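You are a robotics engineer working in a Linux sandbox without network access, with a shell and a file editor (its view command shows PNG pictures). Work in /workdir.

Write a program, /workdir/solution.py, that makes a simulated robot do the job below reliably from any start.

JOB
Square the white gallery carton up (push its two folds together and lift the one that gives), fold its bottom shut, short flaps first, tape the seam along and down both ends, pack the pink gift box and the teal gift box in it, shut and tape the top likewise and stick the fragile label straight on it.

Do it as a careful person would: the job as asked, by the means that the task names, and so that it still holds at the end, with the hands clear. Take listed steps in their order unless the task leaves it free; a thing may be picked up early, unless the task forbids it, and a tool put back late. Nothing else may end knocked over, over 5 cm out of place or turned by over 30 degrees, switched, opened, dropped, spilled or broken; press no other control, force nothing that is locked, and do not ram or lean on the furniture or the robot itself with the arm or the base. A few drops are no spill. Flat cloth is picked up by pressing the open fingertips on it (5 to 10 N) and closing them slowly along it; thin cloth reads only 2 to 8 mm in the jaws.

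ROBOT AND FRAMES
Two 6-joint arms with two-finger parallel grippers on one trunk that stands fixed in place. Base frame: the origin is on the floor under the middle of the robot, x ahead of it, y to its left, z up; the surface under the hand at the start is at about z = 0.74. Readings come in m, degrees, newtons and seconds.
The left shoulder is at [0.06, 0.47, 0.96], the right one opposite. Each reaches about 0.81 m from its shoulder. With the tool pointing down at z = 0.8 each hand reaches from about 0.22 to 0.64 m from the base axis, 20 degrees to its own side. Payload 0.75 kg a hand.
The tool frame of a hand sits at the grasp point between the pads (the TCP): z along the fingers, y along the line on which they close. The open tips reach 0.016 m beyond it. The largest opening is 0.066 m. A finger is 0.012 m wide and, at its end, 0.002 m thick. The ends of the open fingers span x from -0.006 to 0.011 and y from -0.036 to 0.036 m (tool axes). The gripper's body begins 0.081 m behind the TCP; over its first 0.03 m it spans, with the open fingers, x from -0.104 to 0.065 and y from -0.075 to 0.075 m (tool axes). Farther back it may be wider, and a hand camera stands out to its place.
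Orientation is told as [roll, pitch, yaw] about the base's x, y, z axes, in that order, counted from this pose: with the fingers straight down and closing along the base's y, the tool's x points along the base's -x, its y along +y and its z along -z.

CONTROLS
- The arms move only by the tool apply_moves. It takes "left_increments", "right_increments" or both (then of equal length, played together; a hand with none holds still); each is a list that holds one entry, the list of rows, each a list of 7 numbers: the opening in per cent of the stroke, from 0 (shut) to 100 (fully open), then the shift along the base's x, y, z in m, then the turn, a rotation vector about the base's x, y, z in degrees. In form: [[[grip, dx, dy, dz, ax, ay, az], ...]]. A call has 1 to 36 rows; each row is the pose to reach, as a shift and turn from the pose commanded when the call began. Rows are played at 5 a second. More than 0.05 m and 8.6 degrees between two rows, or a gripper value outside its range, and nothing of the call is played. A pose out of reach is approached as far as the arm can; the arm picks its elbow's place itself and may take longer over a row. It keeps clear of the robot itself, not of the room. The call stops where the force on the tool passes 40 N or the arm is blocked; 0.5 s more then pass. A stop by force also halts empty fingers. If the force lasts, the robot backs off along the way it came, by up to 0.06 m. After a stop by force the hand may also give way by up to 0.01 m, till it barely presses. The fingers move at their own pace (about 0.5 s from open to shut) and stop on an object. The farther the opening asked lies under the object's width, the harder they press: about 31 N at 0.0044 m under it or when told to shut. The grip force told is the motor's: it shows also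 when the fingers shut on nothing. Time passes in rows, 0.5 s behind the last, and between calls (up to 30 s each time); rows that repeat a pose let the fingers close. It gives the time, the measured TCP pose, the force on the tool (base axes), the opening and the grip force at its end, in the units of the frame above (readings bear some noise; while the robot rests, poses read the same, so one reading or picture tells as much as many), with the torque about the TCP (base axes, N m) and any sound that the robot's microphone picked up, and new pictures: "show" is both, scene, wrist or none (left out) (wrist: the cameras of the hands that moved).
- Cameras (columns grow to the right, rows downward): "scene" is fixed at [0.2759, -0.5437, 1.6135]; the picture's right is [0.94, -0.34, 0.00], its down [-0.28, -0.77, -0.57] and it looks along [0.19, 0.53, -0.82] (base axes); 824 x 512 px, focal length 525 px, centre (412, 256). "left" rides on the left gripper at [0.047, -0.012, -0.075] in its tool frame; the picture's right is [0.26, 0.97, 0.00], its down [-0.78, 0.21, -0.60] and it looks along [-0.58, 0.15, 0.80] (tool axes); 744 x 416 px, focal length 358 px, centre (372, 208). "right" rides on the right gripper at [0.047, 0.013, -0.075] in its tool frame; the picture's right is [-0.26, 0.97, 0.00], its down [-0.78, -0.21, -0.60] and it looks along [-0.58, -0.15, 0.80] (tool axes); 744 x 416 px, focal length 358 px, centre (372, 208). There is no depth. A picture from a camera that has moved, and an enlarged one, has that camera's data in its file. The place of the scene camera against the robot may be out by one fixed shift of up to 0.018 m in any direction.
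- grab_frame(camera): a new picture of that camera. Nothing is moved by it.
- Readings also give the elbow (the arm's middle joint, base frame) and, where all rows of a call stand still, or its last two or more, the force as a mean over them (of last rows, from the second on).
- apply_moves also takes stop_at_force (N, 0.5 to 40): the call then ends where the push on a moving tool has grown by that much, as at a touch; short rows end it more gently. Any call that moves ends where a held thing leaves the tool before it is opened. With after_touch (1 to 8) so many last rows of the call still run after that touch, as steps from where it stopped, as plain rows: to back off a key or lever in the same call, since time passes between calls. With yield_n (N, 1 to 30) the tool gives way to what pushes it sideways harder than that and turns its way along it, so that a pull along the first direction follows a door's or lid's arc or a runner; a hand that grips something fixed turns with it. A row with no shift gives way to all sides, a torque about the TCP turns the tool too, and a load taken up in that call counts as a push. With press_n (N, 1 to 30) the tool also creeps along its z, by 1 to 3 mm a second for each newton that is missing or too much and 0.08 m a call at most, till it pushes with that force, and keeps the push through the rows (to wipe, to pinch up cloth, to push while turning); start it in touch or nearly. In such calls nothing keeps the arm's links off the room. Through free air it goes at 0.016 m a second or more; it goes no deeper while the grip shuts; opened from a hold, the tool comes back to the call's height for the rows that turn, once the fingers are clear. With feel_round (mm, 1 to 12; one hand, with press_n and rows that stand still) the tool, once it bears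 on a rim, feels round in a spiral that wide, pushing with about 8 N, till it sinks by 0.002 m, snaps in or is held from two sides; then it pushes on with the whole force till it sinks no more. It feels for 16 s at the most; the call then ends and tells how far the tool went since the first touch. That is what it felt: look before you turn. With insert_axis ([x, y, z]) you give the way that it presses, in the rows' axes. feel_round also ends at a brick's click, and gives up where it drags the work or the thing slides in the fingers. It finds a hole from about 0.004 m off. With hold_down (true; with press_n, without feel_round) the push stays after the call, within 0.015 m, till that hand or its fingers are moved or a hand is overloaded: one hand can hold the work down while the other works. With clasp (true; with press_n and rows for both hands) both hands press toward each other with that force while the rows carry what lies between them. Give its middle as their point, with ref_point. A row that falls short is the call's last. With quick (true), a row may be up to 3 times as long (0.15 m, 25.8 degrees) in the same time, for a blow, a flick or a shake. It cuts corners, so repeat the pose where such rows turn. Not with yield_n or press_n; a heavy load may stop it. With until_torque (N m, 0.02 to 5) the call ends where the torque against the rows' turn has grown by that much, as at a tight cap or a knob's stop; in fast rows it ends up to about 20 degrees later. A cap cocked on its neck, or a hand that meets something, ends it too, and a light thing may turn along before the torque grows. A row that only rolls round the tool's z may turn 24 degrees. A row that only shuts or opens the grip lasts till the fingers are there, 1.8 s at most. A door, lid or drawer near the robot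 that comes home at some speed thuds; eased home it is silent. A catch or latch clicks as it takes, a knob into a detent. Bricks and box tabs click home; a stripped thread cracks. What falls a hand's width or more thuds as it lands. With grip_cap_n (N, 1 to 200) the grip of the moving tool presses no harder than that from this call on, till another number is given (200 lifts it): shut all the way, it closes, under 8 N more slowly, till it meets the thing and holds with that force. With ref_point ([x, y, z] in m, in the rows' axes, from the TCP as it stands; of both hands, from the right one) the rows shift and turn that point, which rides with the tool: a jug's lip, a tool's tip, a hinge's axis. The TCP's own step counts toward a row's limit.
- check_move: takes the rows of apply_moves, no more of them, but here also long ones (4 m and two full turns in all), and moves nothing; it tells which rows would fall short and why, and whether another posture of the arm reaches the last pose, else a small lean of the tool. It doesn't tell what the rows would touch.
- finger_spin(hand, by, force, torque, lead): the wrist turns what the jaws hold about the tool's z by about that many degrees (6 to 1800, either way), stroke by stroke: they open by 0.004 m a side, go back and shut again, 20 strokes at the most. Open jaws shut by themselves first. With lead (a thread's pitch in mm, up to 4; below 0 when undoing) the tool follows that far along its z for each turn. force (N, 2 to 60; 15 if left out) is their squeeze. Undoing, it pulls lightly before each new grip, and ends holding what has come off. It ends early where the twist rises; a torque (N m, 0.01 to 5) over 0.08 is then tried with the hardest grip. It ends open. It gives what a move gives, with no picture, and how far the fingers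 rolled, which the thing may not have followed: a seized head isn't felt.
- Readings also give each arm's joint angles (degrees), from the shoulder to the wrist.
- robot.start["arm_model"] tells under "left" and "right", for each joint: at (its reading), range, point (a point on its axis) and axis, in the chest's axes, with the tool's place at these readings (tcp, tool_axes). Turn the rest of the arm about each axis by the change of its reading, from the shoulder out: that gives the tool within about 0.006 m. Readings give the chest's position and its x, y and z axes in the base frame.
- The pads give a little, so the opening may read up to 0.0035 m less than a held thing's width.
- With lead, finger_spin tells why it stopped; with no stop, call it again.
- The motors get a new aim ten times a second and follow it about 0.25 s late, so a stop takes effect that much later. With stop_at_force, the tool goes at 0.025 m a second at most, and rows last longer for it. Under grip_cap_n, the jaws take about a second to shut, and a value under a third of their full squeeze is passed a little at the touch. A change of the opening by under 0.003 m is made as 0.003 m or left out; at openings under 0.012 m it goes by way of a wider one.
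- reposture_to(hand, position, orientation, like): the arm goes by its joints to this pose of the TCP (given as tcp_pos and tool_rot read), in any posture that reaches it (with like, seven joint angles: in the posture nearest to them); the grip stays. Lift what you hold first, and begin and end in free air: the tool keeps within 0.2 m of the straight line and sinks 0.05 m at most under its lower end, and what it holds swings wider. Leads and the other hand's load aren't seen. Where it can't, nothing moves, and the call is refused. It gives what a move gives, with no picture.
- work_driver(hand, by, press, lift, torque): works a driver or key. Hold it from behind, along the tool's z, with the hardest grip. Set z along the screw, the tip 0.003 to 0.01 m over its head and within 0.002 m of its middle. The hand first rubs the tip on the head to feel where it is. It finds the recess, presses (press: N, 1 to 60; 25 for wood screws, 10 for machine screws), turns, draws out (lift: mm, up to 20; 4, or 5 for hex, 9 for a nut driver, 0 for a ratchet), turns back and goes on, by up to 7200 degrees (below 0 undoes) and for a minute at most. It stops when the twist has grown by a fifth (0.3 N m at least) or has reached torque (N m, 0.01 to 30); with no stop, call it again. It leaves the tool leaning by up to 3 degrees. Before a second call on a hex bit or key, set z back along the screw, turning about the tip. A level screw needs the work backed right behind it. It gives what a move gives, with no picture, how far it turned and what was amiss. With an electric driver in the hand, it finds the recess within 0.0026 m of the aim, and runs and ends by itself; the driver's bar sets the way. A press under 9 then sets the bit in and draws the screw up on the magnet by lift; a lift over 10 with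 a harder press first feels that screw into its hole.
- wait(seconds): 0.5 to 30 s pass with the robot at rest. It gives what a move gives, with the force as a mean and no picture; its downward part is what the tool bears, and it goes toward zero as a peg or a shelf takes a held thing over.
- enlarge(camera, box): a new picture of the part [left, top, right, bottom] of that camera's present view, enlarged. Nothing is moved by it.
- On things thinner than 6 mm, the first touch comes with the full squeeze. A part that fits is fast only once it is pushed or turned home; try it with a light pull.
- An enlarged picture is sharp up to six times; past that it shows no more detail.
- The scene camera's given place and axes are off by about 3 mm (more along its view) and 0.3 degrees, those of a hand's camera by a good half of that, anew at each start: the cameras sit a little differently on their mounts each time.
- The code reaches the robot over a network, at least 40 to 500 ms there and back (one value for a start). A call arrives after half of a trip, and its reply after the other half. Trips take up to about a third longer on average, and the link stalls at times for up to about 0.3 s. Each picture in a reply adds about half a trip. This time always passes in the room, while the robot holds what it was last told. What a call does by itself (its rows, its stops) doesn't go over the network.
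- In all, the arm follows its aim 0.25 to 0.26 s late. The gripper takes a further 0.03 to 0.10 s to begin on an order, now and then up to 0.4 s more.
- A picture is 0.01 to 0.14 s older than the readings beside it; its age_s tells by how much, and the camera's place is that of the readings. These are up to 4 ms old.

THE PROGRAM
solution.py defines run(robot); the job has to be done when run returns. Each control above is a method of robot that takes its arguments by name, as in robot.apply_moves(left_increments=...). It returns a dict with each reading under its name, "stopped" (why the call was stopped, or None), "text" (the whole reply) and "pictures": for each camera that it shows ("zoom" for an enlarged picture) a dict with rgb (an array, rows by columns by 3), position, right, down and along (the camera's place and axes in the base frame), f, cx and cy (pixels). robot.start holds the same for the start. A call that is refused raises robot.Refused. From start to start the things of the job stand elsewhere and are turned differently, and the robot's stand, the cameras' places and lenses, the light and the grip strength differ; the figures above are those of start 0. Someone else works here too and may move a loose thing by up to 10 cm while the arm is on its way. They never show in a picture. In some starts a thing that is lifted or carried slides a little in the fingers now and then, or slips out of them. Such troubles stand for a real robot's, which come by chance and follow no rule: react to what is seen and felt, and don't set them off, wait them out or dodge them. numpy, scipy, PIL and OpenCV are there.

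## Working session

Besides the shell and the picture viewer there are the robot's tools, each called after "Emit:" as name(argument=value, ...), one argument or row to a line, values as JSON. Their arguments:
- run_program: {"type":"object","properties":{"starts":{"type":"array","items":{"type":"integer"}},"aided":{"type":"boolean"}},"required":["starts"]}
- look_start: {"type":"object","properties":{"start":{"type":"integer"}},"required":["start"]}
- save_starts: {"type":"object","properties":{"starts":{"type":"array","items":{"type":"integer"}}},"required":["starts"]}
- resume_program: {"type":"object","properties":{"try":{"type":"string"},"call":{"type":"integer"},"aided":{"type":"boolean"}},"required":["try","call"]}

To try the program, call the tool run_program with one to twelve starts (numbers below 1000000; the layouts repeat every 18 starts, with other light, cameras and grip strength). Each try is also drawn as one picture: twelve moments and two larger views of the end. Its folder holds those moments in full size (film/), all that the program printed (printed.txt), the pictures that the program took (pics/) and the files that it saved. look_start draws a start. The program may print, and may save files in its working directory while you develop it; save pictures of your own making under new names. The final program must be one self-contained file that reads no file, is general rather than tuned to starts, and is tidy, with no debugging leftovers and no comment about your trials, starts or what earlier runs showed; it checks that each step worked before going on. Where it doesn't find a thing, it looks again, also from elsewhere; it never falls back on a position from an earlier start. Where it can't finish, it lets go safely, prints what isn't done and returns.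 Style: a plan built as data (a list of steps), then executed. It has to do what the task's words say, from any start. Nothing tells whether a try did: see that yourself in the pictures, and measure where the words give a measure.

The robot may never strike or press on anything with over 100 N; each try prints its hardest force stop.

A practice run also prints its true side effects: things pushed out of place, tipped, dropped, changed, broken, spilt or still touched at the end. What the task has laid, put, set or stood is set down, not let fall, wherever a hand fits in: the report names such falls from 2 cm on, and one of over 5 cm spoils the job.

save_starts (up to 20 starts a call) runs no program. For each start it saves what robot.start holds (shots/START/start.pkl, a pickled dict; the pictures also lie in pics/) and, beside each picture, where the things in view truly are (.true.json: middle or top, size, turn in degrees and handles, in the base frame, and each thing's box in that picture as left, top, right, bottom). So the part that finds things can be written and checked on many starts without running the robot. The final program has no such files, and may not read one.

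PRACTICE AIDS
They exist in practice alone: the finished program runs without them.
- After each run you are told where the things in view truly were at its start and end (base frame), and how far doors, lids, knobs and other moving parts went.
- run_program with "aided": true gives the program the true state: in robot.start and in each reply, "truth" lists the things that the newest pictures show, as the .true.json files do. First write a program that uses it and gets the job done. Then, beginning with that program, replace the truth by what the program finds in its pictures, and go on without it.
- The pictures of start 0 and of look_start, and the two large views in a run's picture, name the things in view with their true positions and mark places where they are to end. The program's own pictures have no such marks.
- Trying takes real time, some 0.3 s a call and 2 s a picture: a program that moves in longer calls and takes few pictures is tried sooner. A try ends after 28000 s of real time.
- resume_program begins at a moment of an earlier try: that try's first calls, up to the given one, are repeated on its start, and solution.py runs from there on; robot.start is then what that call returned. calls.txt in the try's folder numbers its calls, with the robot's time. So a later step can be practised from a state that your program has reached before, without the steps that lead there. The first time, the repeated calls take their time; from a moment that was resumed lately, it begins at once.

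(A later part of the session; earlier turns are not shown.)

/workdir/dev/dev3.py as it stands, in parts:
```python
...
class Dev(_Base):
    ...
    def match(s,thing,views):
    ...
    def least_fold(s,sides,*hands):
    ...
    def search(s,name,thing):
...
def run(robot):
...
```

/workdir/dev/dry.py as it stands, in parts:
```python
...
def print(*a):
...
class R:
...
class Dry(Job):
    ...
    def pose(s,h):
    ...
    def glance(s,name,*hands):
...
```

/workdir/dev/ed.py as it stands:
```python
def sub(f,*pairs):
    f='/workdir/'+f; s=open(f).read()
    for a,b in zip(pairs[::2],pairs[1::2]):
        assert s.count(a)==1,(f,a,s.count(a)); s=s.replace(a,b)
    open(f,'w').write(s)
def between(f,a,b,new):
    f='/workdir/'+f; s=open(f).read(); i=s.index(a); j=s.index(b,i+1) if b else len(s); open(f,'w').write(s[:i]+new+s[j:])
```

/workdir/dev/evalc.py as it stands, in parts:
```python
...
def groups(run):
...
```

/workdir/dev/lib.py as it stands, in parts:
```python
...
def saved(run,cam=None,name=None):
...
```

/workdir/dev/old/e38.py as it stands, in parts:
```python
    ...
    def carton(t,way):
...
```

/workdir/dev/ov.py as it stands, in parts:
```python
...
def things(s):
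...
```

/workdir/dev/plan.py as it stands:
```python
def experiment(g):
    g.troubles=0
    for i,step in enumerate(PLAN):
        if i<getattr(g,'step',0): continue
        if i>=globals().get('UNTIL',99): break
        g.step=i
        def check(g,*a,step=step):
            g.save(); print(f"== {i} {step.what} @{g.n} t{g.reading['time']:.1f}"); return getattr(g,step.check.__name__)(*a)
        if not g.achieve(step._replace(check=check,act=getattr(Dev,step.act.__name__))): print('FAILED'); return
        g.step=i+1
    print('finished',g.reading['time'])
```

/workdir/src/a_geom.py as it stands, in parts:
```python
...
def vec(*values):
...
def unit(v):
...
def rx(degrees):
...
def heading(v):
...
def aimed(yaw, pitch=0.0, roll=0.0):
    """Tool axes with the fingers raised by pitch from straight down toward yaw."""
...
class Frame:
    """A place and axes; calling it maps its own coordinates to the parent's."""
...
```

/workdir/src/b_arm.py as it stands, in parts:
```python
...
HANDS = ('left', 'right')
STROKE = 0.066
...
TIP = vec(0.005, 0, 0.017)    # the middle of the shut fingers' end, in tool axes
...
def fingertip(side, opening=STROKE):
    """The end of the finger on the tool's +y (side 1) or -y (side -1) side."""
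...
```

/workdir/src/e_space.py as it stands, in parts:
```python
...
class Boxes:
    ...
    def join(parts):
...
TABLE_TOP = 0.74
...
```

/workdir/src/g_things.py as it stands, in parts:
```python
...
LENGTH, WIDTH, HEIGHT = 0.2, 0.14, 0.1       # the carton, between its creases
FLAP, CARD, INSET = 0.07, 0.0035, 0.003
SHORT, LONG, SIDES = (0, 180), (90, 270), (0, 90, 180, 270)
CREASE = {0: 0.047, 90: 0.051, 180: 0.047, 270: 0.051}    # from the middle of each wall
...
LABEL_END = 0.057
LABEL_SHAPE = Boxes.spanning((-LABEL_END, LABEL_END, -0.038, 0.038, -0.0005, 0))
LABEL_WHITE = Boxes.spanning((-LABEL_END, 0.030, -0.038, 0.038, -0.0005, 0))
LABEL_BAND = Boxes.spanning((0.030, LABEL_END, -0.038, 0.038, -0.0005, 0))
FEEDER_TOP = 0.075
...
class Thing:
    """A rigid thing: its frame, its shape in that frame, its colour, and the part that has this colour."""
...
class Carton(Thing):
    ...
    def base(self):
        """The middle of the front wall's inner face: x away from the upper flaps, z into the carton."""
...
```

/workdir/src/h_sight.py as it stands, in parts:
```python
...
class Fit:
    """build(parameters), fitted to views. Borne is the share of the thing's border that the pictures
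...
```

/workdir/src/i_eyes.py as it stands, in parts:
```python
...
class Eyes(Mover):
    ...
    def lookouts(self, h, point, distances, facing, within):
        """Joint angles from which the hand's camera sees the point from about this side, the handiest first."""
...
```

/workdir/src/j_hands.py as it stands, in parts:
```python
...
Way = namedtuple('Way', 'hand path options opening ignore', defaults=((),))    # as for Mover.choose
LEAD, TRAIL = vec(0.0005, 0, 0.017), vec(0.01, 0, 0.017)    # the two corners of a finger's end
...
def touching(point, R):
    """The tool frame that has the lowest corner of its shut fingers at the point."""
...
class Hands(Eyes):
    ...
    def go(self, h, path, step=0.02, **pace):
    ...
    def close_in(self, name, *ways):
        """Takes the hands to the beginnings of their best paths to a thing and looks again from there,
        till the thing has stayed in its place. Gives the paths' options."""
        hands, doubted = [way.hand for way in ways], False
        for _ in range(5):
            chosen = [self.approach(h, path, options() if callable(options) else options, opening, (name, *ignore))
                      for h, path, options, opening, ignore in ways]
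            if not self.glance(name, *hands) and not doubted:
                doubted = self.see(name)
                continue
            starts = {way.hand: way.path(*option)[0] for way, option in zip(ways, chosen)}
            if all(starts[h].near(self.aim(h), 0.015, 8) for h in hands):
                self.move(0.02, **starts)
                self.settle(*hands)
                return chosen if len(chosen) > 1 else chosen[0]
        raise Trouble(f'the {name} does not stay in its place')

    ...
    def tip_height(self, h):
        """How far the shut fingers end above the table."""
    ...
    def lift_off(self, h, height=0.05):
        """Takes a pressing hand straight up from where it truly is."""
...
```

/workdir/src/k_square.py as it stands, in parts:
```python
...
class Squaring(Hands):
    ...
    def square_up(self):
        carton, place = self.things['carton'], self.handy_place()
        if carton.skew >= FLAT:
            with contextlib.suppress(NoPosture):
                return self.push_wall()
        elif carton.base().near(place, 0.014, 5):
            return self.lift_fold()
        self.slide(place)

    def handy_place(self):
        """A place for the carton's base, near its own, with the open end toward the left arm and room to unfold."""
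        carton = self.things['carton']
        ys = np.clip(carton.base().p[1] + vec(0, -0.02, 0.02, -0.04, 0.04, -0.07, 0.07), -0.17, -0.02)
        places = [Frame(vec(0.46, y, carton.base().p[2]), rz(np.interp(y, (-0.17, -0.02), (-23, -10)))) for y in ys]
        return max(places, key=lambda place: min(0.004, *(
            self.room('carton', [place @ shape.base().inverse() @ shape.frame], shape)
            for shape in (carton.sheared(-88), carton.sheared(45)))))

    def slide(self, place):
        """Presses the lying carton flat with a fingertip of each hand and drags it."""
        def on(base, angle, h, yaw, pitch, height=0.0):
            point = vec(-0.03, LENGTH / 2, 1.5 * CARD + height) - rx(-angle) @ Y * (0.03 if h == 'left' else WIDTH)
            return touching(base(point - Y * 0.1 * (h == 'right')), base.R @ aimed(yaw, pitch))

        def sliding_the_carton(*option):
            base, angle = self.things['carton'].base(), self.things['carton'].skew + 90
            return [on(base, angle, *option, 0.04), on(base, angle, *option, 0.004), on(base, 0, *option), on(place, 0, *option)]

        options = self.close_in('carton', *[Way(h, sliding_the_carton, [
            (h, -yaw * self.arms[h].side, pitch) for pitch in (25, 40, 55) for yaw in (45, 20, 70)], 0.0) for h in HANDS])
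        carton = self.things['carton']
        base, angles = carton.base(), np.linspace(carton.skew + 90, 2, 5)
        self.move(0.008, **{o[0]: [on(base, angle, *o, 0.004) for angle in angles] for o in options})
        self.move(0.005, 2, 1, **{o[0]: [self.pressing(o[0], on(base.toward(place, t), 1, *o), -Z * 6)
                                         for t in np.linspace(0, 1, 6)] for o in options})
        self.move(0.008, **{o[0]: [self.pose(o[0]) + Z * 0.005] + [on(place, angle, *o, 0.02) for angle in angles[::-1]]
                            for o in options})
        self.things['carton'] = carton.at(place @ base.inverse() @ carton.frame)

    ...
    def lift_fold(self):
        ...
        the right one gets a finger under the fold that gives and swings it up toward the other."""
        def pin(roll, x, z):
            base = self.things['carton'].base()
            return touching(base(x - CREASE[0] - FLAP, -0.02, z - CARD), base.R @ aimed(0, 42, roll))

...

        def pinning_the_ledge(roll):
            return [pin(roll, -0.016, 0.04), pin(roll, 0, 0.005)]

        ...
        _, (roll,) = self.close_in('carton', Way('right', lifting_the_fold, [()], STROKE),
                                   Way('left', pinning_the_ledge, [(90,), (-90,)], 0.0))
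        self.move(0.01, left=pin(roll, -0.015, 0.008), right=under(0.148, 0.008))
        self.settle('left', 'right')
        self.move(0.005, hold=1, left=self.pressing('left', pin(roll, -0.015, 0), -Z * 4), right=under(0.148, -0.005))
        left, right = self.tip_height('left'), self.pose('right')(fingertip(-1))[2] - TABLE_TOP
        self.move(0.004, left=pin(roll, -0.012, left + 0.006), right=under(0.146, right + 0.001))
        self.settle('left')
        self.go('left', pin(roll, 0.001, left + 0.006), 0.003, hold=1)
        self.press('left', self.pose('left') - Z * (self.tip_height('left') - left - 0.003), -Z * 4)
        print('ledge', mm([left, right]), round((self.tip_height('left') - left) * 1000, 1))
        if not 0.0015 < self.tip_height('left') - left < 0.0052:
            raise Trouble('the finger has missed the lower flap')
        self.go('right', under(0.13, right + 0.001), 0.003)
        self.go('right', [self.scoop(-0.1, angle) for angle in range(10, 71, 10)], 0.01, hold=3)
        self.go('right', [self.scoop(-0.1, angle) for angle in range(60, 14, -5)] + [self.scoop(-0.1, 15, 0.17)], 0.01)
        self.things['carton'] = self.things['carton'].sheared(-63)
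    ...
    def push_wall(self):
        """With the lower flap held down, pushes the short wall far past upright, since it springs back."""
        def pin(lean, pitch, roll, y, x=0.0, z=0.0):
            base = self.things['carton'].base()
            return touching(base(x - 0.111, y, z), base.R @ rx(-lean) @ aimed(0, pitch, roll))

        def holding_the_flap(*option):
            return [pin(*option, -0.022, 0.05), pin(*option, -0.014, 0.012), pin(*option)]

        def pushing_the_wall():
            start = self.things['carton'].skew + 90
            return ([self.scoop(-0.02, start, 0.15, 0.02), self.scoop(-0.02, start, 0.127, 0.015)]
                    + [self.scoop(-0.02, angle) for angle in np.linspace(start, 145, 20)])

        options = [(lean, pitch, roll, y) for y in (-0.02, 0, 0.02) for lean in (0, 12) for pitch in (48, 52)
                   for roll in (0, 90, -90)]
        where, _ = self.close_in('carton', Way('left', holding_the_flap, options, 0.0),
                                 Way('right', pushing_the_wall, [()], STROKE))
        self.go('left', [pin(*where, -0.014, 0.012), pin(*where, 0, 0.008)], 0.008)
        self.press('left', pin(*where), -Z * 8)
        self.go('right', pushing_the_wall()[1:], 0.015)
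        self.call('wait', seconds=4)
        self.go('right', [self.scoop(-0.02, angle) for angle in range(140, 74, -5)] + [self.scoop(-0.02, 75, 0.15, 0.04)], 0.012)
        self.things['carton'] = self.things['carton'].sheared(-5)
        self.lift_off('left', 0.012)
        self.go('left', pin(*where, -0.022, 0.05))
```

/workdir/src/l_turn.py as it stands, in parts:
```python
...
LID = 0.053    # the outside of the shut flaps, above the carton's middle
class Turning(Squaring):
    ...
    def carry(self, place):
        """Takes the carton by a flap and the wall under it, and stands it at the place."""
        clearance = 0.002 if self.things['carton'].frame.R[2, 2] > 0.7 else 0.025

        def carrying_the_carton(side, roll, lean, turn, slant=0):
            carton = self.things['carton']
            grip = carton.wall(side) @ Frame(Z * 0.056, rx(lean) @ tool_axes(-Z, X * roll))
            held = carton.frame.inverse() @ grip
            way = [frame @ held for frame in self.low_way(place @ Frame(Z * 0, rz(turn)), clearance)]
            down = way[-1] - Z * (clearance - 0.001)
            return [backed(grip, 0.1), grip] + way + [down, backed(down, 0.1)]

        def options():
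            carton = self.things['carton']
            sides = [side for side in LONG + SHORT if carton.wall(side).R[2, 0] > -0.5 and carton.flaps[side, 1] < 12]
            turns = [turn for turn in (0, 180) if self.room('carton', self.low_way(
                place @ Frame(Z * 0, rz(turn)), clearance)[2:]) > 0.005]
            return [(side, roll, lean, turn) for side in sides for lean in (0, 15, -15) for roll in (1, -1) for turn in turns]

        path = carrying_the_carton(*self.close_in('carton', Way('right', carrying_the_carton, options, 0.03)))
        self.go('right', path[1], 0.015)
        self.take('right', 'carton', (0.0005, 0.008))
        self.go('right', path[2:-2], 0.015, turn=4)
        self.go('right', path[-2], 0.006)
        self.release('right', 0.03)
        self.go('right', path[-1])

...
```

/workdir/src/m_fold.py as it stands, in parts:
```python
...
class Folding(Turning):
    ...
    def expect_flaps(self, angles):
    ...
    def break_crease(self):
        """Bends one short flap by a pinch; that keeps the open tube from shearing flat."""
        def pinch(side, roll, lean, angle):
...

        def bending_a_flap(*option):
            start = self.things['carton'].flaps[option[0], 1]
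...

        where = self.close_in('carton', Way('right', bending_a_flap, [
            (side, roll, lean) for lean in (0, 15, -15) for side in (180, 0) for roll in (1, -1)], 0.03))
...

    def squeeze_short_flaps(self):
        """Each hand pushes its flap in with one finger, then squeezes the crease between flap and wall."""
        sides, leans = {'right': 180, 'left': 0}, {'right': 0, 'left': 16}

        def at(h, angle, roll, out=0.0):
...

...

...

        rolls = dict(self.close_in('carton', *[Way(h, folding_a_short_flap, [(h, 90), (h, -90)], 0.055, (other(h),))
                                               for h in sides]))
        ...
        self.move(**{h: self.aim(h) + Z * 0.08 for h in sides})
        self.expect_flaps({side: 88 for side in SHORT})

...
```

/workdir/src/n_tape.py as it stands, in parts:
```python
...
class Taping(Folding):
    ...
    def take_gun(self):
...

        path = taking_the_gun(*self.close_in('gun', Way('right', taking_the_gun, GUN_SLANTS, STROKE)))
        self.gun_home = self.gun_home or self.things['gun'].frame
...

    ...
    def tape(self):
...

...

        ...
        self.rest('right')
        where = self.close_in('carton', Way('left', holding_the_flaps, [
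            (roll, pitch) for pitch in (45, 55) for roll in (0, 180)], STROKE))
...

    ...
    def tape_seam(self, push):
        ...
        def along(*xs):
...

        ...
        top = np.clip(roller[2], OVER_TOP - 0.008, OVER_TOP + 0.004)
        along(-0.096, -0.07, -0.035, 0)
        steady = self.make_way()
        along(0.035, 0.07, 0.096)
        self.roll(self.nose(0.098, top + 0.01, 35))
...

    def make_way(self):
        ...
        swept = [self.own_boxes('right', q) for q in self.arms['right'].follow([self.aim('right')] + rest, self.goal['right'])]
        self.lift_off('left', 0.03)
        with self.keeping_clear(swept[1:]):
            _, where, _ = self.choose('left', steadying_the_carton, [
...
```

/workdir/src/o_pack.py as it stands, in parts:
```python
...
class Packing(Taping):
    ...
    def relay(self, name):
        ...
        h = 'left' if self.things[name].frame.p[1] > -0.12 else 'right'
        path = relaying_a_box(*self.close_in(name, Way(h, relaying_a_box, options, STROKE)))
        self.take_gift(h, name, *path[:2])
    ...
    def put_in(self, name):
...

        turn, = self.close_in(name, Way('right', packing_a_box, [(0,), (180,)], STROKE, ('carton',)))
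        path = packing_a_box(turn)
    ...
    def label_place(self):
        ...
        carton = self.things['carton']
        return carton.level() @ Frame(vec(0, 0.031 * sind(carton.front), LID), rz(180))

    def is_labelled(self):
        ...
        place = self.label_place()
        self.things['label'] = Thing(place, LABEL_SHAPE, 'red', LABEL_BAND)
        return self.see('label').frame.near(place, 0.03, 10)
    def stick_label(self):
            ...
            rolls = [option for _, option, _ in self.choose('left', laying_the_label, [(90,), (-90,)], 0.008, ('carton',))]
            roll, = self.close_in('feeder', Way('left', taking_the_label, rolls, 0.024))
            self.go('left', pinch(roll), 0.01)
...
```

View /workdir/pics/m.png

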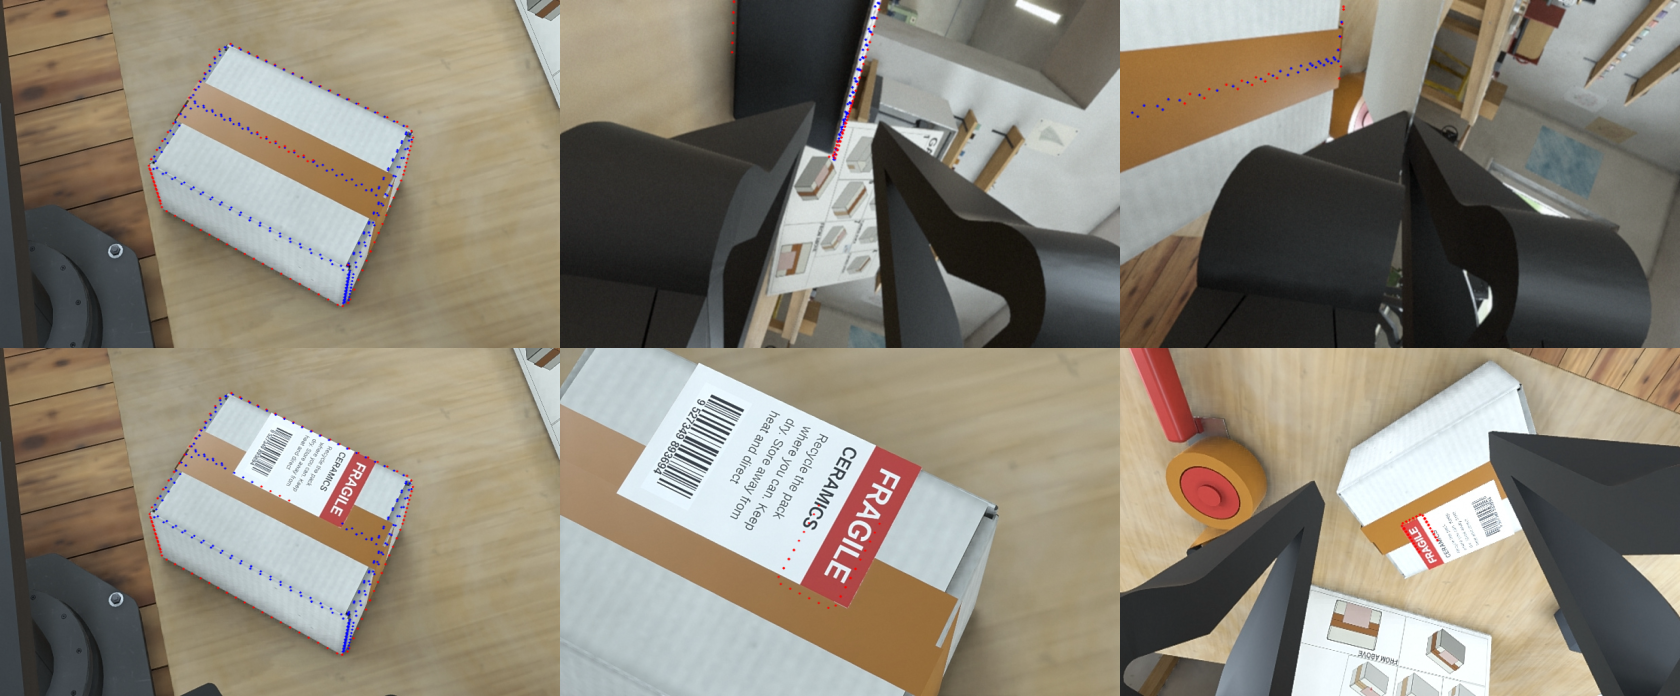

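View /workdir/runs/098_start6/film.png

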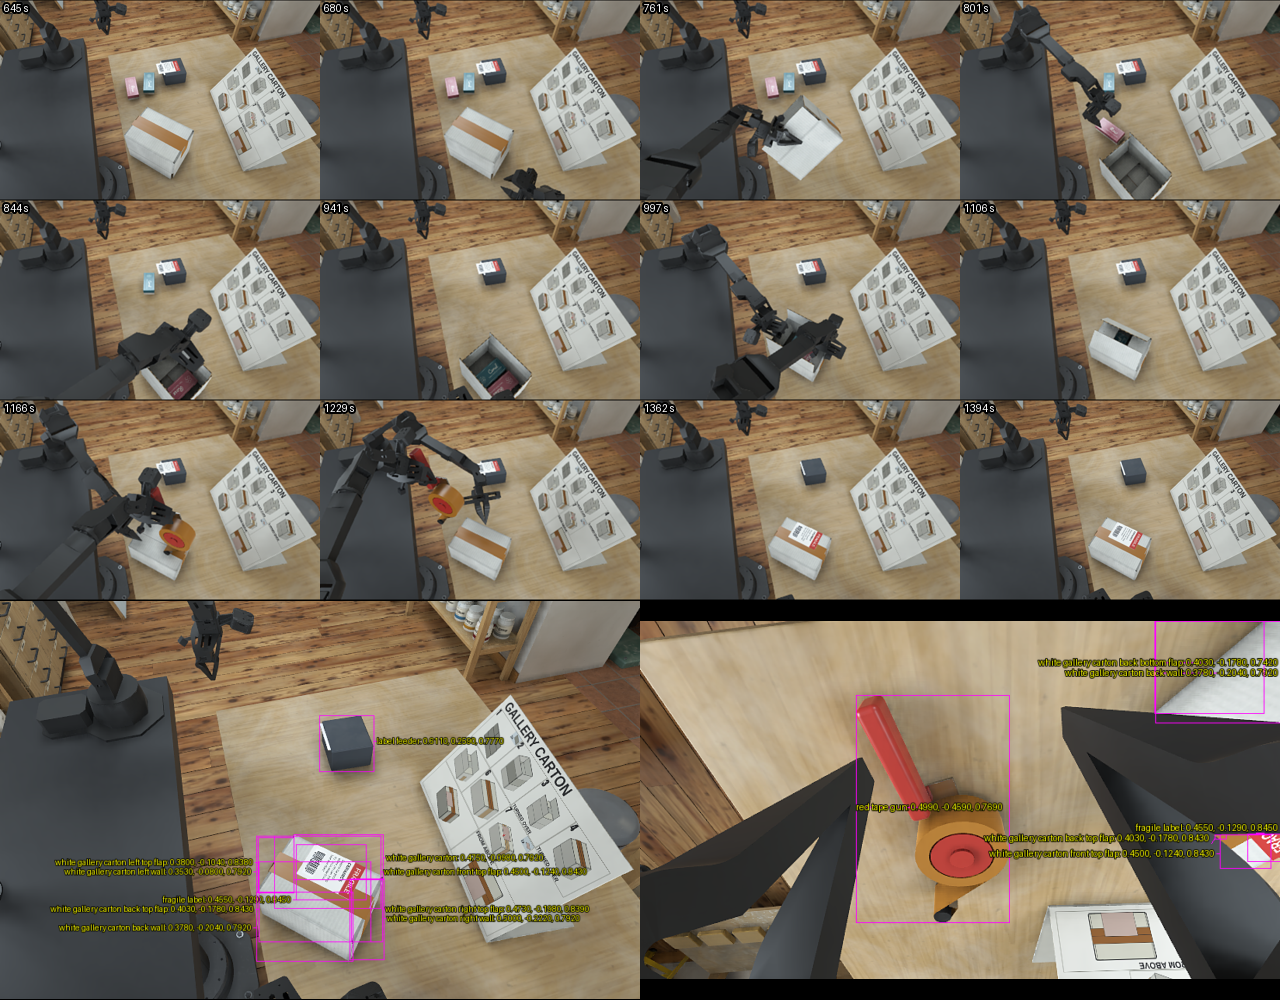

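```bash
cd /workdir; cat > /tmp/e.py <<'E'
exec(open('dev/ed.py').read())
sub('src/g_things.py','(-LABEL_END, 0.030,','(-LABEL_END, 0.0365,','((0.030, LABEL_END','((0.0365, LABEL_END')
sub('src/o_pack.py','0.031 * sind','0.028 * sind',"Thing(place, LABEL_SHAPE, 'red'","Thing(place + Z * 0.0015, LABEL_SHAPE, 'red'")
E
python3 /tmp/e.py; cat > /tmp/a.py <<'E'
exec(open('/workdir/dev/lib.py').read())
for d in saved('098',None,'label'):
    if d['n'] in (637,640):
        t=d['things']['label']; t=Thing(t.frame+Z*0.0015,LABEL_SHAPE,'red',LABEL_BAND); f=Fit(t.varied,t.spread,[d['view']]); print(f.borne,f.slack,f.thing.frame.p,heading(f.thing.frame.R[:,0]))
E
python3 /tmp/a.py; cat dev/dry.py; cp -r src src_098
```

```text
1.0 [0.1031374  0.10577126 0.30693774] [ 0.45237495 -0.12922747  0.84876735] -44.07705492877721
1.0 [0.11440025 0.11668755 0.32517183] [ 0.44888713 -0.12948795  0.84876735] -44.28598699884816
"dry run with ideal perception: dry.py [starts] [v]"
exec(open('/workdir/dev/lib.py').read())
import traceback
V='v' in sys.argv
def print(*a):
    if V: _print(*a)
LAY=pickle.load(open('/workdir/dev/layouts.pkl','rb'))
class R:
    class Refused(Exception): pass
class Dry(Job):
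    def __init__(s,k):
        r=R(); r.start=pickle.load(open(f'/workdir/shots/{k}/start.pkl','rb')); s.started=False
        super().__init__(r); s.started=True; s.overview=s.view('scene',r.start['pictures']['scene']); s.T=T=LAY[k]; s.calls=0; s.rows=0; s.low=[]; s.taped=set(); s.pics=0
        for h in HANDS: s.command[h]=s.read_pose(h)
        c=T['carton']; C=flat_carton().moved(0,0,c['yaw']+90); s.things={'carton':C.at(C.frame+vec(*(c['centre'][:2]-C.base().p[:2]),0))}
        s.things['board']=Thing(Frame(vec(c['centre'][0]+0.27,0,TABLE_TOP)),BOARD_SHAPE)
        for n in GIFTS: s.things[n]=Thing(Frame([*T[n]['centre'][:2],.74],rz(T[n]['yaw'])),GIFT_SHAPE,n[:4],GIFT_LID)
        t=T['red tape gun']; s.things['gun']=Gun(Frame(t['centre'],rz(t['yaw'])))
        t=T['fragile label']; s.things['feeder']=Thing(Frame(t['centre'],rz(t['yaw']+90)),FEEDER_SHAPE,'grey')
        s.calibrated=True
    def q(s,h): return s.goal[h] if s.started else super().q(h)
    def pose(s,h):
        f=s.aim(h)
        if sys._getframe(1).f_code.co_name=='lift_fold':
            s.k=getattr(s,'k',0)+1; P=LEAD if h=='left' else fingertip(-1); return f+Z*(TABLE_TOP+(0.002 if s.k>=3 else 0)-f(P)[2])
        return f
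    def call(s,name,**k): s.calls+=1; return {'stopped':None}
    def play(s,tracks,hold=0,**o):
        s.rows+=len(s.orders(tracks))
        f=sys._getframe(1)
        while f.f_code.co_name in('move','go','sweep','press','travel','approach','close_in','lift_off'): f=f.f_back
        for h,(q,op) in tracks.items():
            q=np.array(q); b=arm_boxes(s.arms[h],q,s.tool(h,max(op),1))
            parts={'trunk':TRUNK,**{n:t.boxes() for n,t in s.things.items() if n not in('carton','label')}}
            if len(tracks)==1: parts['other']=s.own_boxes(other(h))
            else: parts['other']=arm_boxes(s.arms[other(h)],np.array(tracks[other(h)][0]),s.tool(other(h),min(tracks[other(h)][1])))
            for n,p in parts.items():
                d=b.gaps(p,0.02).min()
                if d<0.003 and not (f.f_code.co_name=='tip_over' and n=='other') and not (n in GIFTS+('gun','feeder') and f.f_code.co_name in('take','take_gift','take_gun','release','put_down','put_in','relay','stick_label')): s.low.append(f'{f.f_code.co_name}:{f.f_lineno} {h[0]}-{n} {d*1000:.0f}')
        super().play(tracks,hold,**o)
    def width(s,h): return s.opening[h]
    def take(s,h,name,widths,force=0): s.opening[h]=np.mean(widths); w=s.width; s.width=lambda h:np.mean(widths); super().take(h,name,widths); del s.width
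    def glance(s,name,*hands):
        s.clear_view(s.things[name].edges()[0],[h for h in HANDS if h not in hands]); s.pics+=1+len(hands); return True
    def see_gun(s,*a): pass
    def is_taped(s):
        if s.end not in s.taped: return False
        c=s.things['carton']
        for h,sg in (('right',-1),('left',1)): s.travel(h,s.lookouts(h,c.frame(sg*0.1035,0,0.03),[0.22],c.frame.R@unit(Z+X*sg),25)[0],STROKE); s.rest(h)
        return True
    def tape(s): super().tape(); s.taped.add(s.end)
    def is_packed(s,n):
        if s.in_carton(n): s.travel('right',s.lookouts('right',s.things['carton'].frame(0,0,-0.01),[0.3],Z,15)[0],STROKE); s.rest('right'); s.contents[n]=s.things['carton'].frame.local(s.things.pop(n).frame.p)[0]; return True
    def approach(s,h,path,*a,**k):
        o=super().approach(h,path,*a,**k); print('    ',h,path.__name__,[x for x in o if not isinstance(x,Frame)],round(s.best,2)); s.scores.append((float(round(s.best,2)),path.__name__)); return o
    def choose(s,*a,**k):
        if a[1].__name__==os.environ.get('WHY'):
            globals()['print']=_print
            for o in a[2][eval(os.environ.get('SL','slice(4)'))]: _print([x for x in o if not isinstance(x,Frame)]); why(s,a[0],a[1](*o),a[3],a[4] if len(a)>4 else ())
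            globals()['print']=lambda *a:0
        r=super().choose(*a,**k); s.best=r[0][0]; return r
def one(k):
    g=Dry(k); g.scores=[]; t0=time.time()
    try:
        for st in PLAN[2:]:
            print(st.what,g.calls)
            for a in range(7):
                if getattr(g,st.check.__name__)(*st.arguments): break
                getattr(g,st.act.__name__)(*st.arguments)
                for h in HANDS: g.withdraw(h)
            else: raise Trouble('not achieved')
        res='ok'
    except Trouble as e:
        res=f'{st.what}: {e} '+str([f'{f.name}:{f.lineno}' for f in traceback.extract_tb(e.__traceback__)][1:-1])
        if 'w' in sys.argv:
            tb=e.__traceback__
            while tb.tb_next: tb=tb.tb_next
            L=tb.tb_frame.f_locals
            if 'options' in L:
                _print(len(L['options']),'options'); globals()['print']=_print
                for o in L['options'][:int(os.environ.get('N',4))]: _print(o); why(g,L['h'],L['path'](*o),L['opening'],L['ignore'])
    _print(k,res,[x for x in sorted(set(g.scores)) if x[0]<0.4],sorted(set(g.low)),flush=True)
if __name__=='__main__':
    ks=[int(x) for x in sys.argv[1:] if x.isdigit()] or range(18)
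    import multiprocessing as mp
    if len(ks)==1: one(ks[0])
    else:
        with mp.Pool(2) as p: p.map(one,ks,1)
```

```bash
cd /workdir; cat > /tmp/e.py <<'E'
exec(open('dev/ed.py').read())
sub('dev/dry.py',"        return f\n    def call","        if sys._getframe(1).f_code.co_name=='tape': return f+Z*(s.things['carton'].frame.p[2]+LID-f(TIP)[2])\n        return f\n    def least_fold(s,sides,*hands): s.glance('carton',*hands); return min(s.things['carton'].flaps[x,1] for x in sides)\n    def call",
"s.lookouts(h,c.frame(sg*0.1035,0,0.03),[0.22],c.frame.R@unit(Z+X*sg),25)","s.lookouts(h,c.frame(sg*0.08,0,0.04),[0.24],c.frame.R@unit(Z+X*sg),20)",
"'close_in','lift_off')","'close_in','lift_off','roll','hover','along')")
E
python3 /tmp/e.py; time python3 dev/dry.py 2>&1 | cut -c1-420
```

```text
1 square the carton up: the left hand has no posture for sliding the carton ['square_up:21', 'slide:42', 'close_in:29', 'approach:57', 'approach:71', 'choose:63'] [] []
0 square the carton up: the finger has missed the lower flap ['square_up:20'] [] []
2 square the carton up: the finger has missed the lower flap ['square_up:20'] [] ['slide:47 l-pink gift box -4', 'slide:49 l-pink gift box 1']
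3 square the carton up: the finger has missed the lower flap ['square_up:20'] [] []
4 square the carton up: the finger has missed the lower flap ['square_up:20'] [] []
6 square the carton up: the finger has missed the lower flap ['square_up:20'] [] []
7 square the carton up: the finger has missed the lower flap ['square_up:20'] [] []
5 square the carton up: the finger has missed the lower flap ['square_up:20'] [] []
8 square the carton up: the finger has missed the lower flap ['square_up:20'] [] []
9 square the carton up: the finger has missed the lower flap ['square_up:20'] [] []
10 square the carton up: the finger has missed the lower flap ['square_up:20'] [] []
12 square the carton up: the finger has missed the lower flap ['square_up:20'] [] []
11 square the carton up: the finger has missed the lower flap ['square_up:20'] [] []
13 square the carton up: the left hand cannot reach [ 0.335 -0.134  0.738] (joints [ 75.  69.  45. -45.  48. 167.]) ['square_up:20', 'lift_fold:84', 'press:79', 'go:22', 'move:160'] [(0.08, 'pinning_the_ledge')] []
14 square the carton up: the finger has missed the lower flap ['square_up:20'] [] ['slide:47 l-pink gift box 1']
16 square the carton up: the finger has missed the lower flap ['square_up:20'] [] []
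15 square the carton up: the finger has missed the lower flap ['square_up:20'] [] []
17 square the carton up: the finger has missed the lower flap ['square_up:20'] [] []
real	0m3.889s
user	0m6.788s
sys	0m0.303s
```

```bash
cd /workdir; cat > /tmp/e.py <<'E'
exec(open('dev/ed.py').read())
sub('dev/dry.py',"""        if sys._getframe(1).f_code.co_name=='lift_fold':
            s.k=getattr(s,'k',0)+1; P=LEAD if h=='left' else fingertip(-1); return f+Z*(TABLE_TOP+(0.002 if s.k>=3 else 0)-f(P)[2])
""","""        if sys._getframe(1).f_code.co_name=='lift_fold' and h=='right': return f+Z*(TABLE_TOP-f(fingertip(-1))[2])
""","    def least_fold(","    def tip_height(s,h): s.k=getattr(s,'k',0)+1; return (0,0.006,0.003)[min(s.k-1,2)]\n    def least_fold(")
sub('src/k_square.py',"""        self.slide(place)

""","""        try:
            self.slide(place, {'left': 0.03, 'right': 0.24})
        except NoPosture:
            self.slide(Frame(place.p, carton.base().R), {HANDS[int(carton.frame.p[1] < 0)]: 0.17})

""","ys = np.clip(carton.base().p[1] + vec(0, -0.02, 0.02, -0.04, 0.04, -0.07, 0.07), -0.17, -0.02)",
"ys = np.clip(max(carton.base().p[1], -0.1) + vec(0, -0.02, 0.02, -0.035, 0.04, -0.05, 0.07, -0.07), -0.17, -0.02)",
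'''    def slide(self, place):
        """Presses the lying carton flat with a fingertip of each hand and drags it."""''','''    def slide(self, place, spots):
        """Presses the lying carton flat and drags it; each hand's fingertip is so far from the left fold."""''',
"""            point = vec(-0.03, LENGTH / 2, 1.5 * CARD + height) - rx(-angle) @ Y * (0.03 if h == 'left' else WIDTH)
            return touching(base(point - Y * 0.1 * (h == 'right')), base.R @ aimed(yaw, pitch))
""","""            point = vec(-0.03 * (len(spots) - 1), LENGTH / 2 - max(0, spots[h] - WIDTH), 1.5 * CARD + height)
            return touching(base(point - rx(-angle) @ Y * min(spots[h], WIDTH)), base.R @ aimed(yaw, pitch))
""","for yaw in (45, 20, 70)], 0.0) for h in HANDS])","for yaw in (45, 20, 70)], 0.0) for h in spots])")
sub('src/m_fold.py',"""        sides, leans = {'right': 180, 'left': 0}, {'right': 0, 'left': 16}
""","""        sides, leans = {'right': 180, 'left': 0}, {'right': 0, 'left': 16}
""","""        rolls = dict(self.close_in('carton', *[Way(h, folding_a_short_flap""","""        if max(map(start, sides)) > 45:
            del sides[max(sides, key=start)]
        rolls = dict(self.close_in('carton', *[Way(h, folding_a_short_flap""","self.expect_flaps({side: 88 for side in SHORT})","self.expect_flaps({side: 88 for side in sides.values()})")
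sub('src/j_hands.py',"return chosen if len(chosen) > 1 else chosen[0]","return chosen")
sub('src/l_turn.py',"carrying_the_carton(*self.close_in('carton', Way('right', carrying_the_carton, options, 0.03)))","carrying_the_carton(*self.close_in('carton', Way('right', carrying_the_carton, options, 0.03))[0])")
sub('src/m_fold.py',"where = self.close_in('carton', Way('right', bending","where, = self.close_in('carton', Way('right', bending")
sub('src/n_tape.py',"GUN_SLANTS, STROKE)))","GUN_SLANTS, STROKE))[0])","where = self.close_in(","where, = self.close_in(")
sub('src/o_pack.py',"options, STROKE)))","options, STROKE))[0])","turn, = self.close_in(","(turn,), = self.close_in(","roll, = self.close_in(","(roll,), = self.close_in(")
E
python3 /tmp/e.py; grep -n "close_in(" src/*.py | cut -c1-150; time python3 dev/dry.py 2>&1 | cut -c1-420
```

```text
src/j_hands.py:24:    def close_in(self, name, *ways):
src/k_square.py:45:        options = self.close_in('carton', *[Way(h, sliding_the_carton, [
src/k_square.py:78:        _, (roll,) = self.close_in('carton', Way('right', lifting_the_fold, [()], STROKE),
src/k_square.py:114:        where, _ = self.close_in('carton', Way('left', holding_the_flap, options, 0.0),
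src/l_turn.py:53:        path = carrying_the_carton(*self.close_in('carton', Way('right', carrying_the_carton, options, 0.03))[0])
src/l_turn.py:94:        place, where = self.close_in('carton', Way('right', tipping_the_carton, options, opening), Way(
src/m_fold.py:53:        where, = self.close_in('carton', Way('right', bending_a_flap, [
src/m_fold.py:92:        rolls = dict(self.close_in('carton', *[Way(h, folding_a_short_flap, [(h, 90), (h, -90)], 0.055, (other(h),))
src/m_fold.py:127:        ways = dict(self.close_in('carton', *[Way(h, folding_a_long_flap, [(h, o) for o in options], 0.0, (other(h),))
src/n_tape.py:27:        path = taking_the_gun(*self.close_in('gun', Way('right', taking_the_gun, GUN_SLANTS, STROKE))[0])
src/n_tape.py:101:        where, = self.close_in('carton', Way('left', holding_the_flaps, [
src/o_pack.py:68:        path = relaying_a_box(*self.close_in(name, Way(h, relaying_a_box, options, STROKE))[0])
src/o_pack.py:93:        (turn,), = self.close_in(name, Way('right', packing_a_box, [(0,), (180,)], STROKE, ('carton',)))
src/o_pack.py:145:            (roll,), = self.close_in('feeder', Way('left', taking_the_label, rolls, 0.024))
1 ok [(0.08, 'pinning_the_ledge'), (0.29, 'dabbing_the_label'), (0.32, 'laying_the_label')] ['make_way:190 l-other -1']
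0 ok [(0.3, 'dabbing_the_label'), (0.3, 'relaying_a_box')] ['make_way:190 l-other -1', 'push_wall:117 l-trunk 3']
2 ok [(0.34, 'dabbing_the_label')] ['make_way:190 l-other -1', 'slide:50 l-pink gift box -4', 'slide:52 l-pink gift box 1']
3 ok [(0.3, 'dabbing_the_label')] ['make_way:190 l-other -1']
4 ok [(0.29, 'dabbing_the_label'), (0.32, 'laying_the_label')] ['make_way:190 l-other -1', 'push_wall:117 l-trunk 3']
5 ok [(0.3, 'dabbing_the_label'), (0.39, 'taking_the_label')] ['make_way:190 l-other -1']
6 ok [(0.34, 'dabbing_the_label')] ['make_way:190 l-other -1']
7 ok [(0.3, 'dabbing_the_label')] ['make_way:190 l-other -1']
8 ok [(0.3, 'dabbing_the_label')] ['make_way:190 l-other -1']
9 ok [(0.23, 'relaying_a_box'), (0.3, 'dabbing_the_label')] ['make_way:190 l-other -1']
10 ok [(0.34, 'dabbing_the_label')] ['make_way:190 l-other -1']
11 ok [(0.3, 'dabbing_the_label')] ['make_way:190 l-other -1']
12 ok [(0.3, 'dabbing_the_label')] ['make_way:190 l-other -1', 'push_wall:117 l-trunk 3']
13 ok [(0.22, 'relaying_a_box'), (0.29, 'dabbing_the_label'), (0.31, 'taking_the_label'), (0.32, 'laying_the_label'), (0.34, 'pinning_the_ledge')] ['lift_fold:82 l-trunk 2', 'make_way:190 l-other -1', 'slide:50 l-teal gift box 1']
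14 ok [(0.34, 'dabbing_the_label')] ['make_way:190 l-other -1', 'push_wall:117 l-trunk 3', 'slide:50 l-pink gift box -4', 'slide:52 l-pink gift box 2']
15 ok [(0.34, 'dabbing_the_label')] ['make_way:190 l-other -1', 'push_wall:117 l-trunk 3']
16 ok [(0.3, 'dabbing_the_label')] ['make_way:190 l-other -1']
17 ok [(0.3, 'dabbing_the_label')] ['make_way:190 l-other -1']
real	1m22.726s
user	2m33.787s
sys	0m4.029s
```

```bash
cd /workdir; cat > /tmp/e.py <<'E'
exec(open('dev/ed.py').read())
s=open('src/k_square.py').read()
s=s.replace("def pin(roll, x, z):","def pin(roll, y, x, z):").replace("base(x - CREASE[0] - FLAP, -0.02, z - CARD)","base(x - CREASE[0] - FLAP, y, z - CARD)")
s=s.replace("def pinning_the_ledge(roll):\n            return [pin(roll, -0.016, 0.04), pin(roll, 0, 0.005)]","def pinning_the_ledge(*where):\n            return [pin(*where, -0.016, 0.04), pin(*where, 0, 0.005)]")
s=s.replace("""        _, (roll,) = self.close_in('carton', Way('right', lifting_the_fold, [()], STROKE),
                                   Way('left', pinning_the_ledge, [(90,), (-90,)], 0.0))""","""        _, where = self.close_in('carton', Way('right', lifting_the_fold, [()], STROKE), Way(
            'left', pinning_the_ledge, [(roll, y) for y in (-0.02, -0.005, 0.01) for roll in (90, -90)], 0.0))""")
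s=s.replace("pin(roll, -0.01","pin(*where, -0.01").replace("pin(roll, 0.001","pin(*where, 0.001")
open('src/k_square.py','w').write(s)
sub('src/n_tape.py',"        self.lift_off('left', 0.03)\n","        self.go('left', [self.pose('left') + frame.R @ vec(x, 0, z) for x, z in ((0, 0.005), (0.02, 0.025))], 0.01)\n","along(-0.096, -0.07, -0.035, 0)","along(-0.096, -0.07, -0.038, -0.005)","along(0.035, 0.07, 0.096)","along(0.03, 0.065, 0.098)")
E
python3 /tmp/e.py; grep -n "pin(" src/k_square.py | cut -c1-140; python3 dev/dry.py 1 13 6 7 2>&1 | cut -c1-420; python3 -c "
import pickle
L=pickle.load(open('dev/layouts.pkl','rb'))
for k in range(18):
    T=L[k]; print(k,*[(n[:4],[round(x,2) for x in T[n]['centre'][:2]],int(T[n]['yaw'])) for n in ('carton','pink gift box','teal gift box','fragile label','red tape gun')])
" | tr -d "'(),[]"
```

```text
65:        def pin(roll, y, x, z):
73:            return [pin(*where, -0.016, 0.04), pin(*where, 0, 0.005)]
80:        self.move(0.01, left=pin(*where, -0.015, 0.008), right=under(0.148, 0.008))
82:        self.move(0.005, hold=1, left=self.pressing('left', pin(*where, -0.015, 0), -Z * 4), right=under(0.148, -0.005))
84:        self.move(0.004, left=pin(*where, -0.012, left + 0.006), right=under(0.146, right + 0.001))
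86:        self.go('left', pin(*where, 0.001, left + 0.006), 0.003, hold=1)
96:        self.go('left', pin(*where, -0.016, 0.04))
100:        def pin(lean, pitch, roll, y, x=0.0, z=0.0):
105:            return [pin(*option, -0.022, 0.05), pin(*option, -0.014, 0.012), pin(*option)]
116:        self.go('left', [pin(*where, -0.014, 0.012), pin(*where, 0, 0.008)], 0.008)
117:        self.press('left', pin(*where), -Z * 8)
123:        self.go('left', pin(*where, -0.022, 0.05))
1 ok [(0.29, 'dabbing_the_label'), (0.32, 'laying_the_label')] []
13 ok [(0.22, 'relaying_a_box'), (0.29, 'dabbing_the_label'), (0.31, 'taking_the_label'), (0.32, 'laying_the_label')] ['make_way:190 l-other 2', 'slide:50 l-teal gift box 1']
6 ok [(0.34, 'dabbing_the_label')] []
7 ok [(0.3, 'dabbing_the_label')] []
0 cart 0.47 -0.12 -90 pink 0.36 0.16 -86 teal 0.5 0.14 -96 frag 0.59 0.17 -96 red  0.51 -0.52 8
1 cart np.float640.52 np.float64-0.17 -90 pink 0.41 0.09 -75 teal 0.53 0.11 -74 frag 0.65 0.11 -89 red  0.55 -0.6 -5
2 cart 0.52 -0.12 -90 pink 0.41 0.12 -95 teal 0.55 0.16 -75 frag 0.65 0.14 -91 red  0.56 -0.54 1
3 cart 0.42 -0.02 -90 pink 0.31 0.26 -101 teal 0.44 0.26 -112 frag 0.54 0.26 -86 red  0.45 -0.42 8
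4 cart 0.42 -0.07 -90 pink 0.3 0.21 -76 teal 0.42 0.17 -101 frag 0.53 0.22 -100 red  0.45 -0.47 8
5 cart 0.42 -0.12 -90 pink 0.33 0.14 -87 teal 0.41 0.13 -99 frag 0.52 0.16 -79 red  0.46 -0.51 -2
6 cart 0.47 -0.02 -90 pink 0.38 0.22 -93 teal 0.47 0.23 -105 frag 0.58 0.26 -93 red  0.5 -0.45 10
7 cart 0.42 -0.02 -90 pink 0.3 0.27 -81 teal 0.41 0.23 -88 frag 0.54 0.25 -86 red  0.45 -0.42 8
8 cart 0.42 -0.02 -90 pink 0.3 0.22 -79 teal 0.43 0.27 -120 frag 0.55 0.26 -82 red  0.45 -0.42 8
9 cart 0.47 -0.12 -90 pink 0.38 0.12 -83 teal 0.48 0.13 -87 frag 0.58 0.15 -88 red  0.51 -0.52 8
10 cart 0.47 -0.07 -90 pink 0.38 0.21 -86 teal 0.47 0.21 -83 frag 0.59 0.2 -84 red  0.51 -0.47 8
11 cart 0.42 -0.07 -90 pink 0.31 0.18 -75 teal 0.41 0.18 -98 frag 0.55 0.21 -85 red  0.45 -0.47 8
12 cart 0.47 -0.12 -91 pink 0.38 0.14 -81 teal 0.47 0.17 -82 frag 0.59 0.15 -95 red  0.5 -0.52 8
13 cart 0.42 -0.17 -90 pink 0.32 0.11 -72 teal 0.42 0.09 -92 frag 0.52 0.1 -70 red  0.45 -0.57 8
14 cart np.float640.52 np.float64-0.12 -90 pink 0.42 0.14 -100 teal 0.53 0.15 -85 frag 0.64 0.16 -85 red  np.float640.56 np.float64-0.52 8
15 cart 0.42 -0.12 -90 pink 0.31 0.14 -89 teal 0.43 0.16 -94 frag 0.54 0.14 -86 red  0.45 -0.52 8
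16 cart 0.42 -0.02 -90 pink 0.31 0.23 -108 teal 0.43 0.26 -107 frag 0.55 0.25 -86 red  0.45 -0.42 8
17 cart 0.42 -0.07 -90 pink 0.33 0.17 -72 teal 0.42 0.19 -93 frag 0.55 0.19 -90 red  0.45 -0.47 8
```

```bash
cd /workdir; cat > dev/sum <<'E'
#!/usr/bin/env python3
"sum first [last]: one short account per run"
import sys,glob,re,subprocess,itertools
a=int(sys.argv[1]); b=int(sys.argv[2]) if len(sys.argv)>2 else 999
for d in sorted(glob.glob('/workdir/runs/*')):
    k=d.split('/')[-1][:3]
    if not a<=int(k)<=b: continue
    L=subprocess.run(['/workdir/dev/log',k,'5000','190'],capture_output=True,text=True).stdout.split('\n')
    steps=[re.match(r'== (\d+) .*@(\d+)',l).groups() for l in L if re.match(r'== \d',l)]
    print(L[0],' '.join(f"{s}@{','.join(x[1] for x in g)}" for s,g in itertools.groupby(steps,lambda x:x[0])))
    for l in L[1:]:
        m=re.search(r'[| ]d\[([^\]]*)\]',l); far=m and max(abs(int(x)) for x in m.group(1).split())>5
        if l.startswith('  see') or l.startswith('  fold') or l.startswith('  search'):
            if far: print(l)
        elif l and not re.match(r'==|   \d+ [lr] |  gun |resumed|gauge|share|tape (scene|right)|tape left #{18}',l) and not re.search(r"heard: (rip|snap|, )+'",l): print(l)
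E
chmod +x dev/sum; dev/mk dev/plan.py PATIENCE=3
```

```text
built
```

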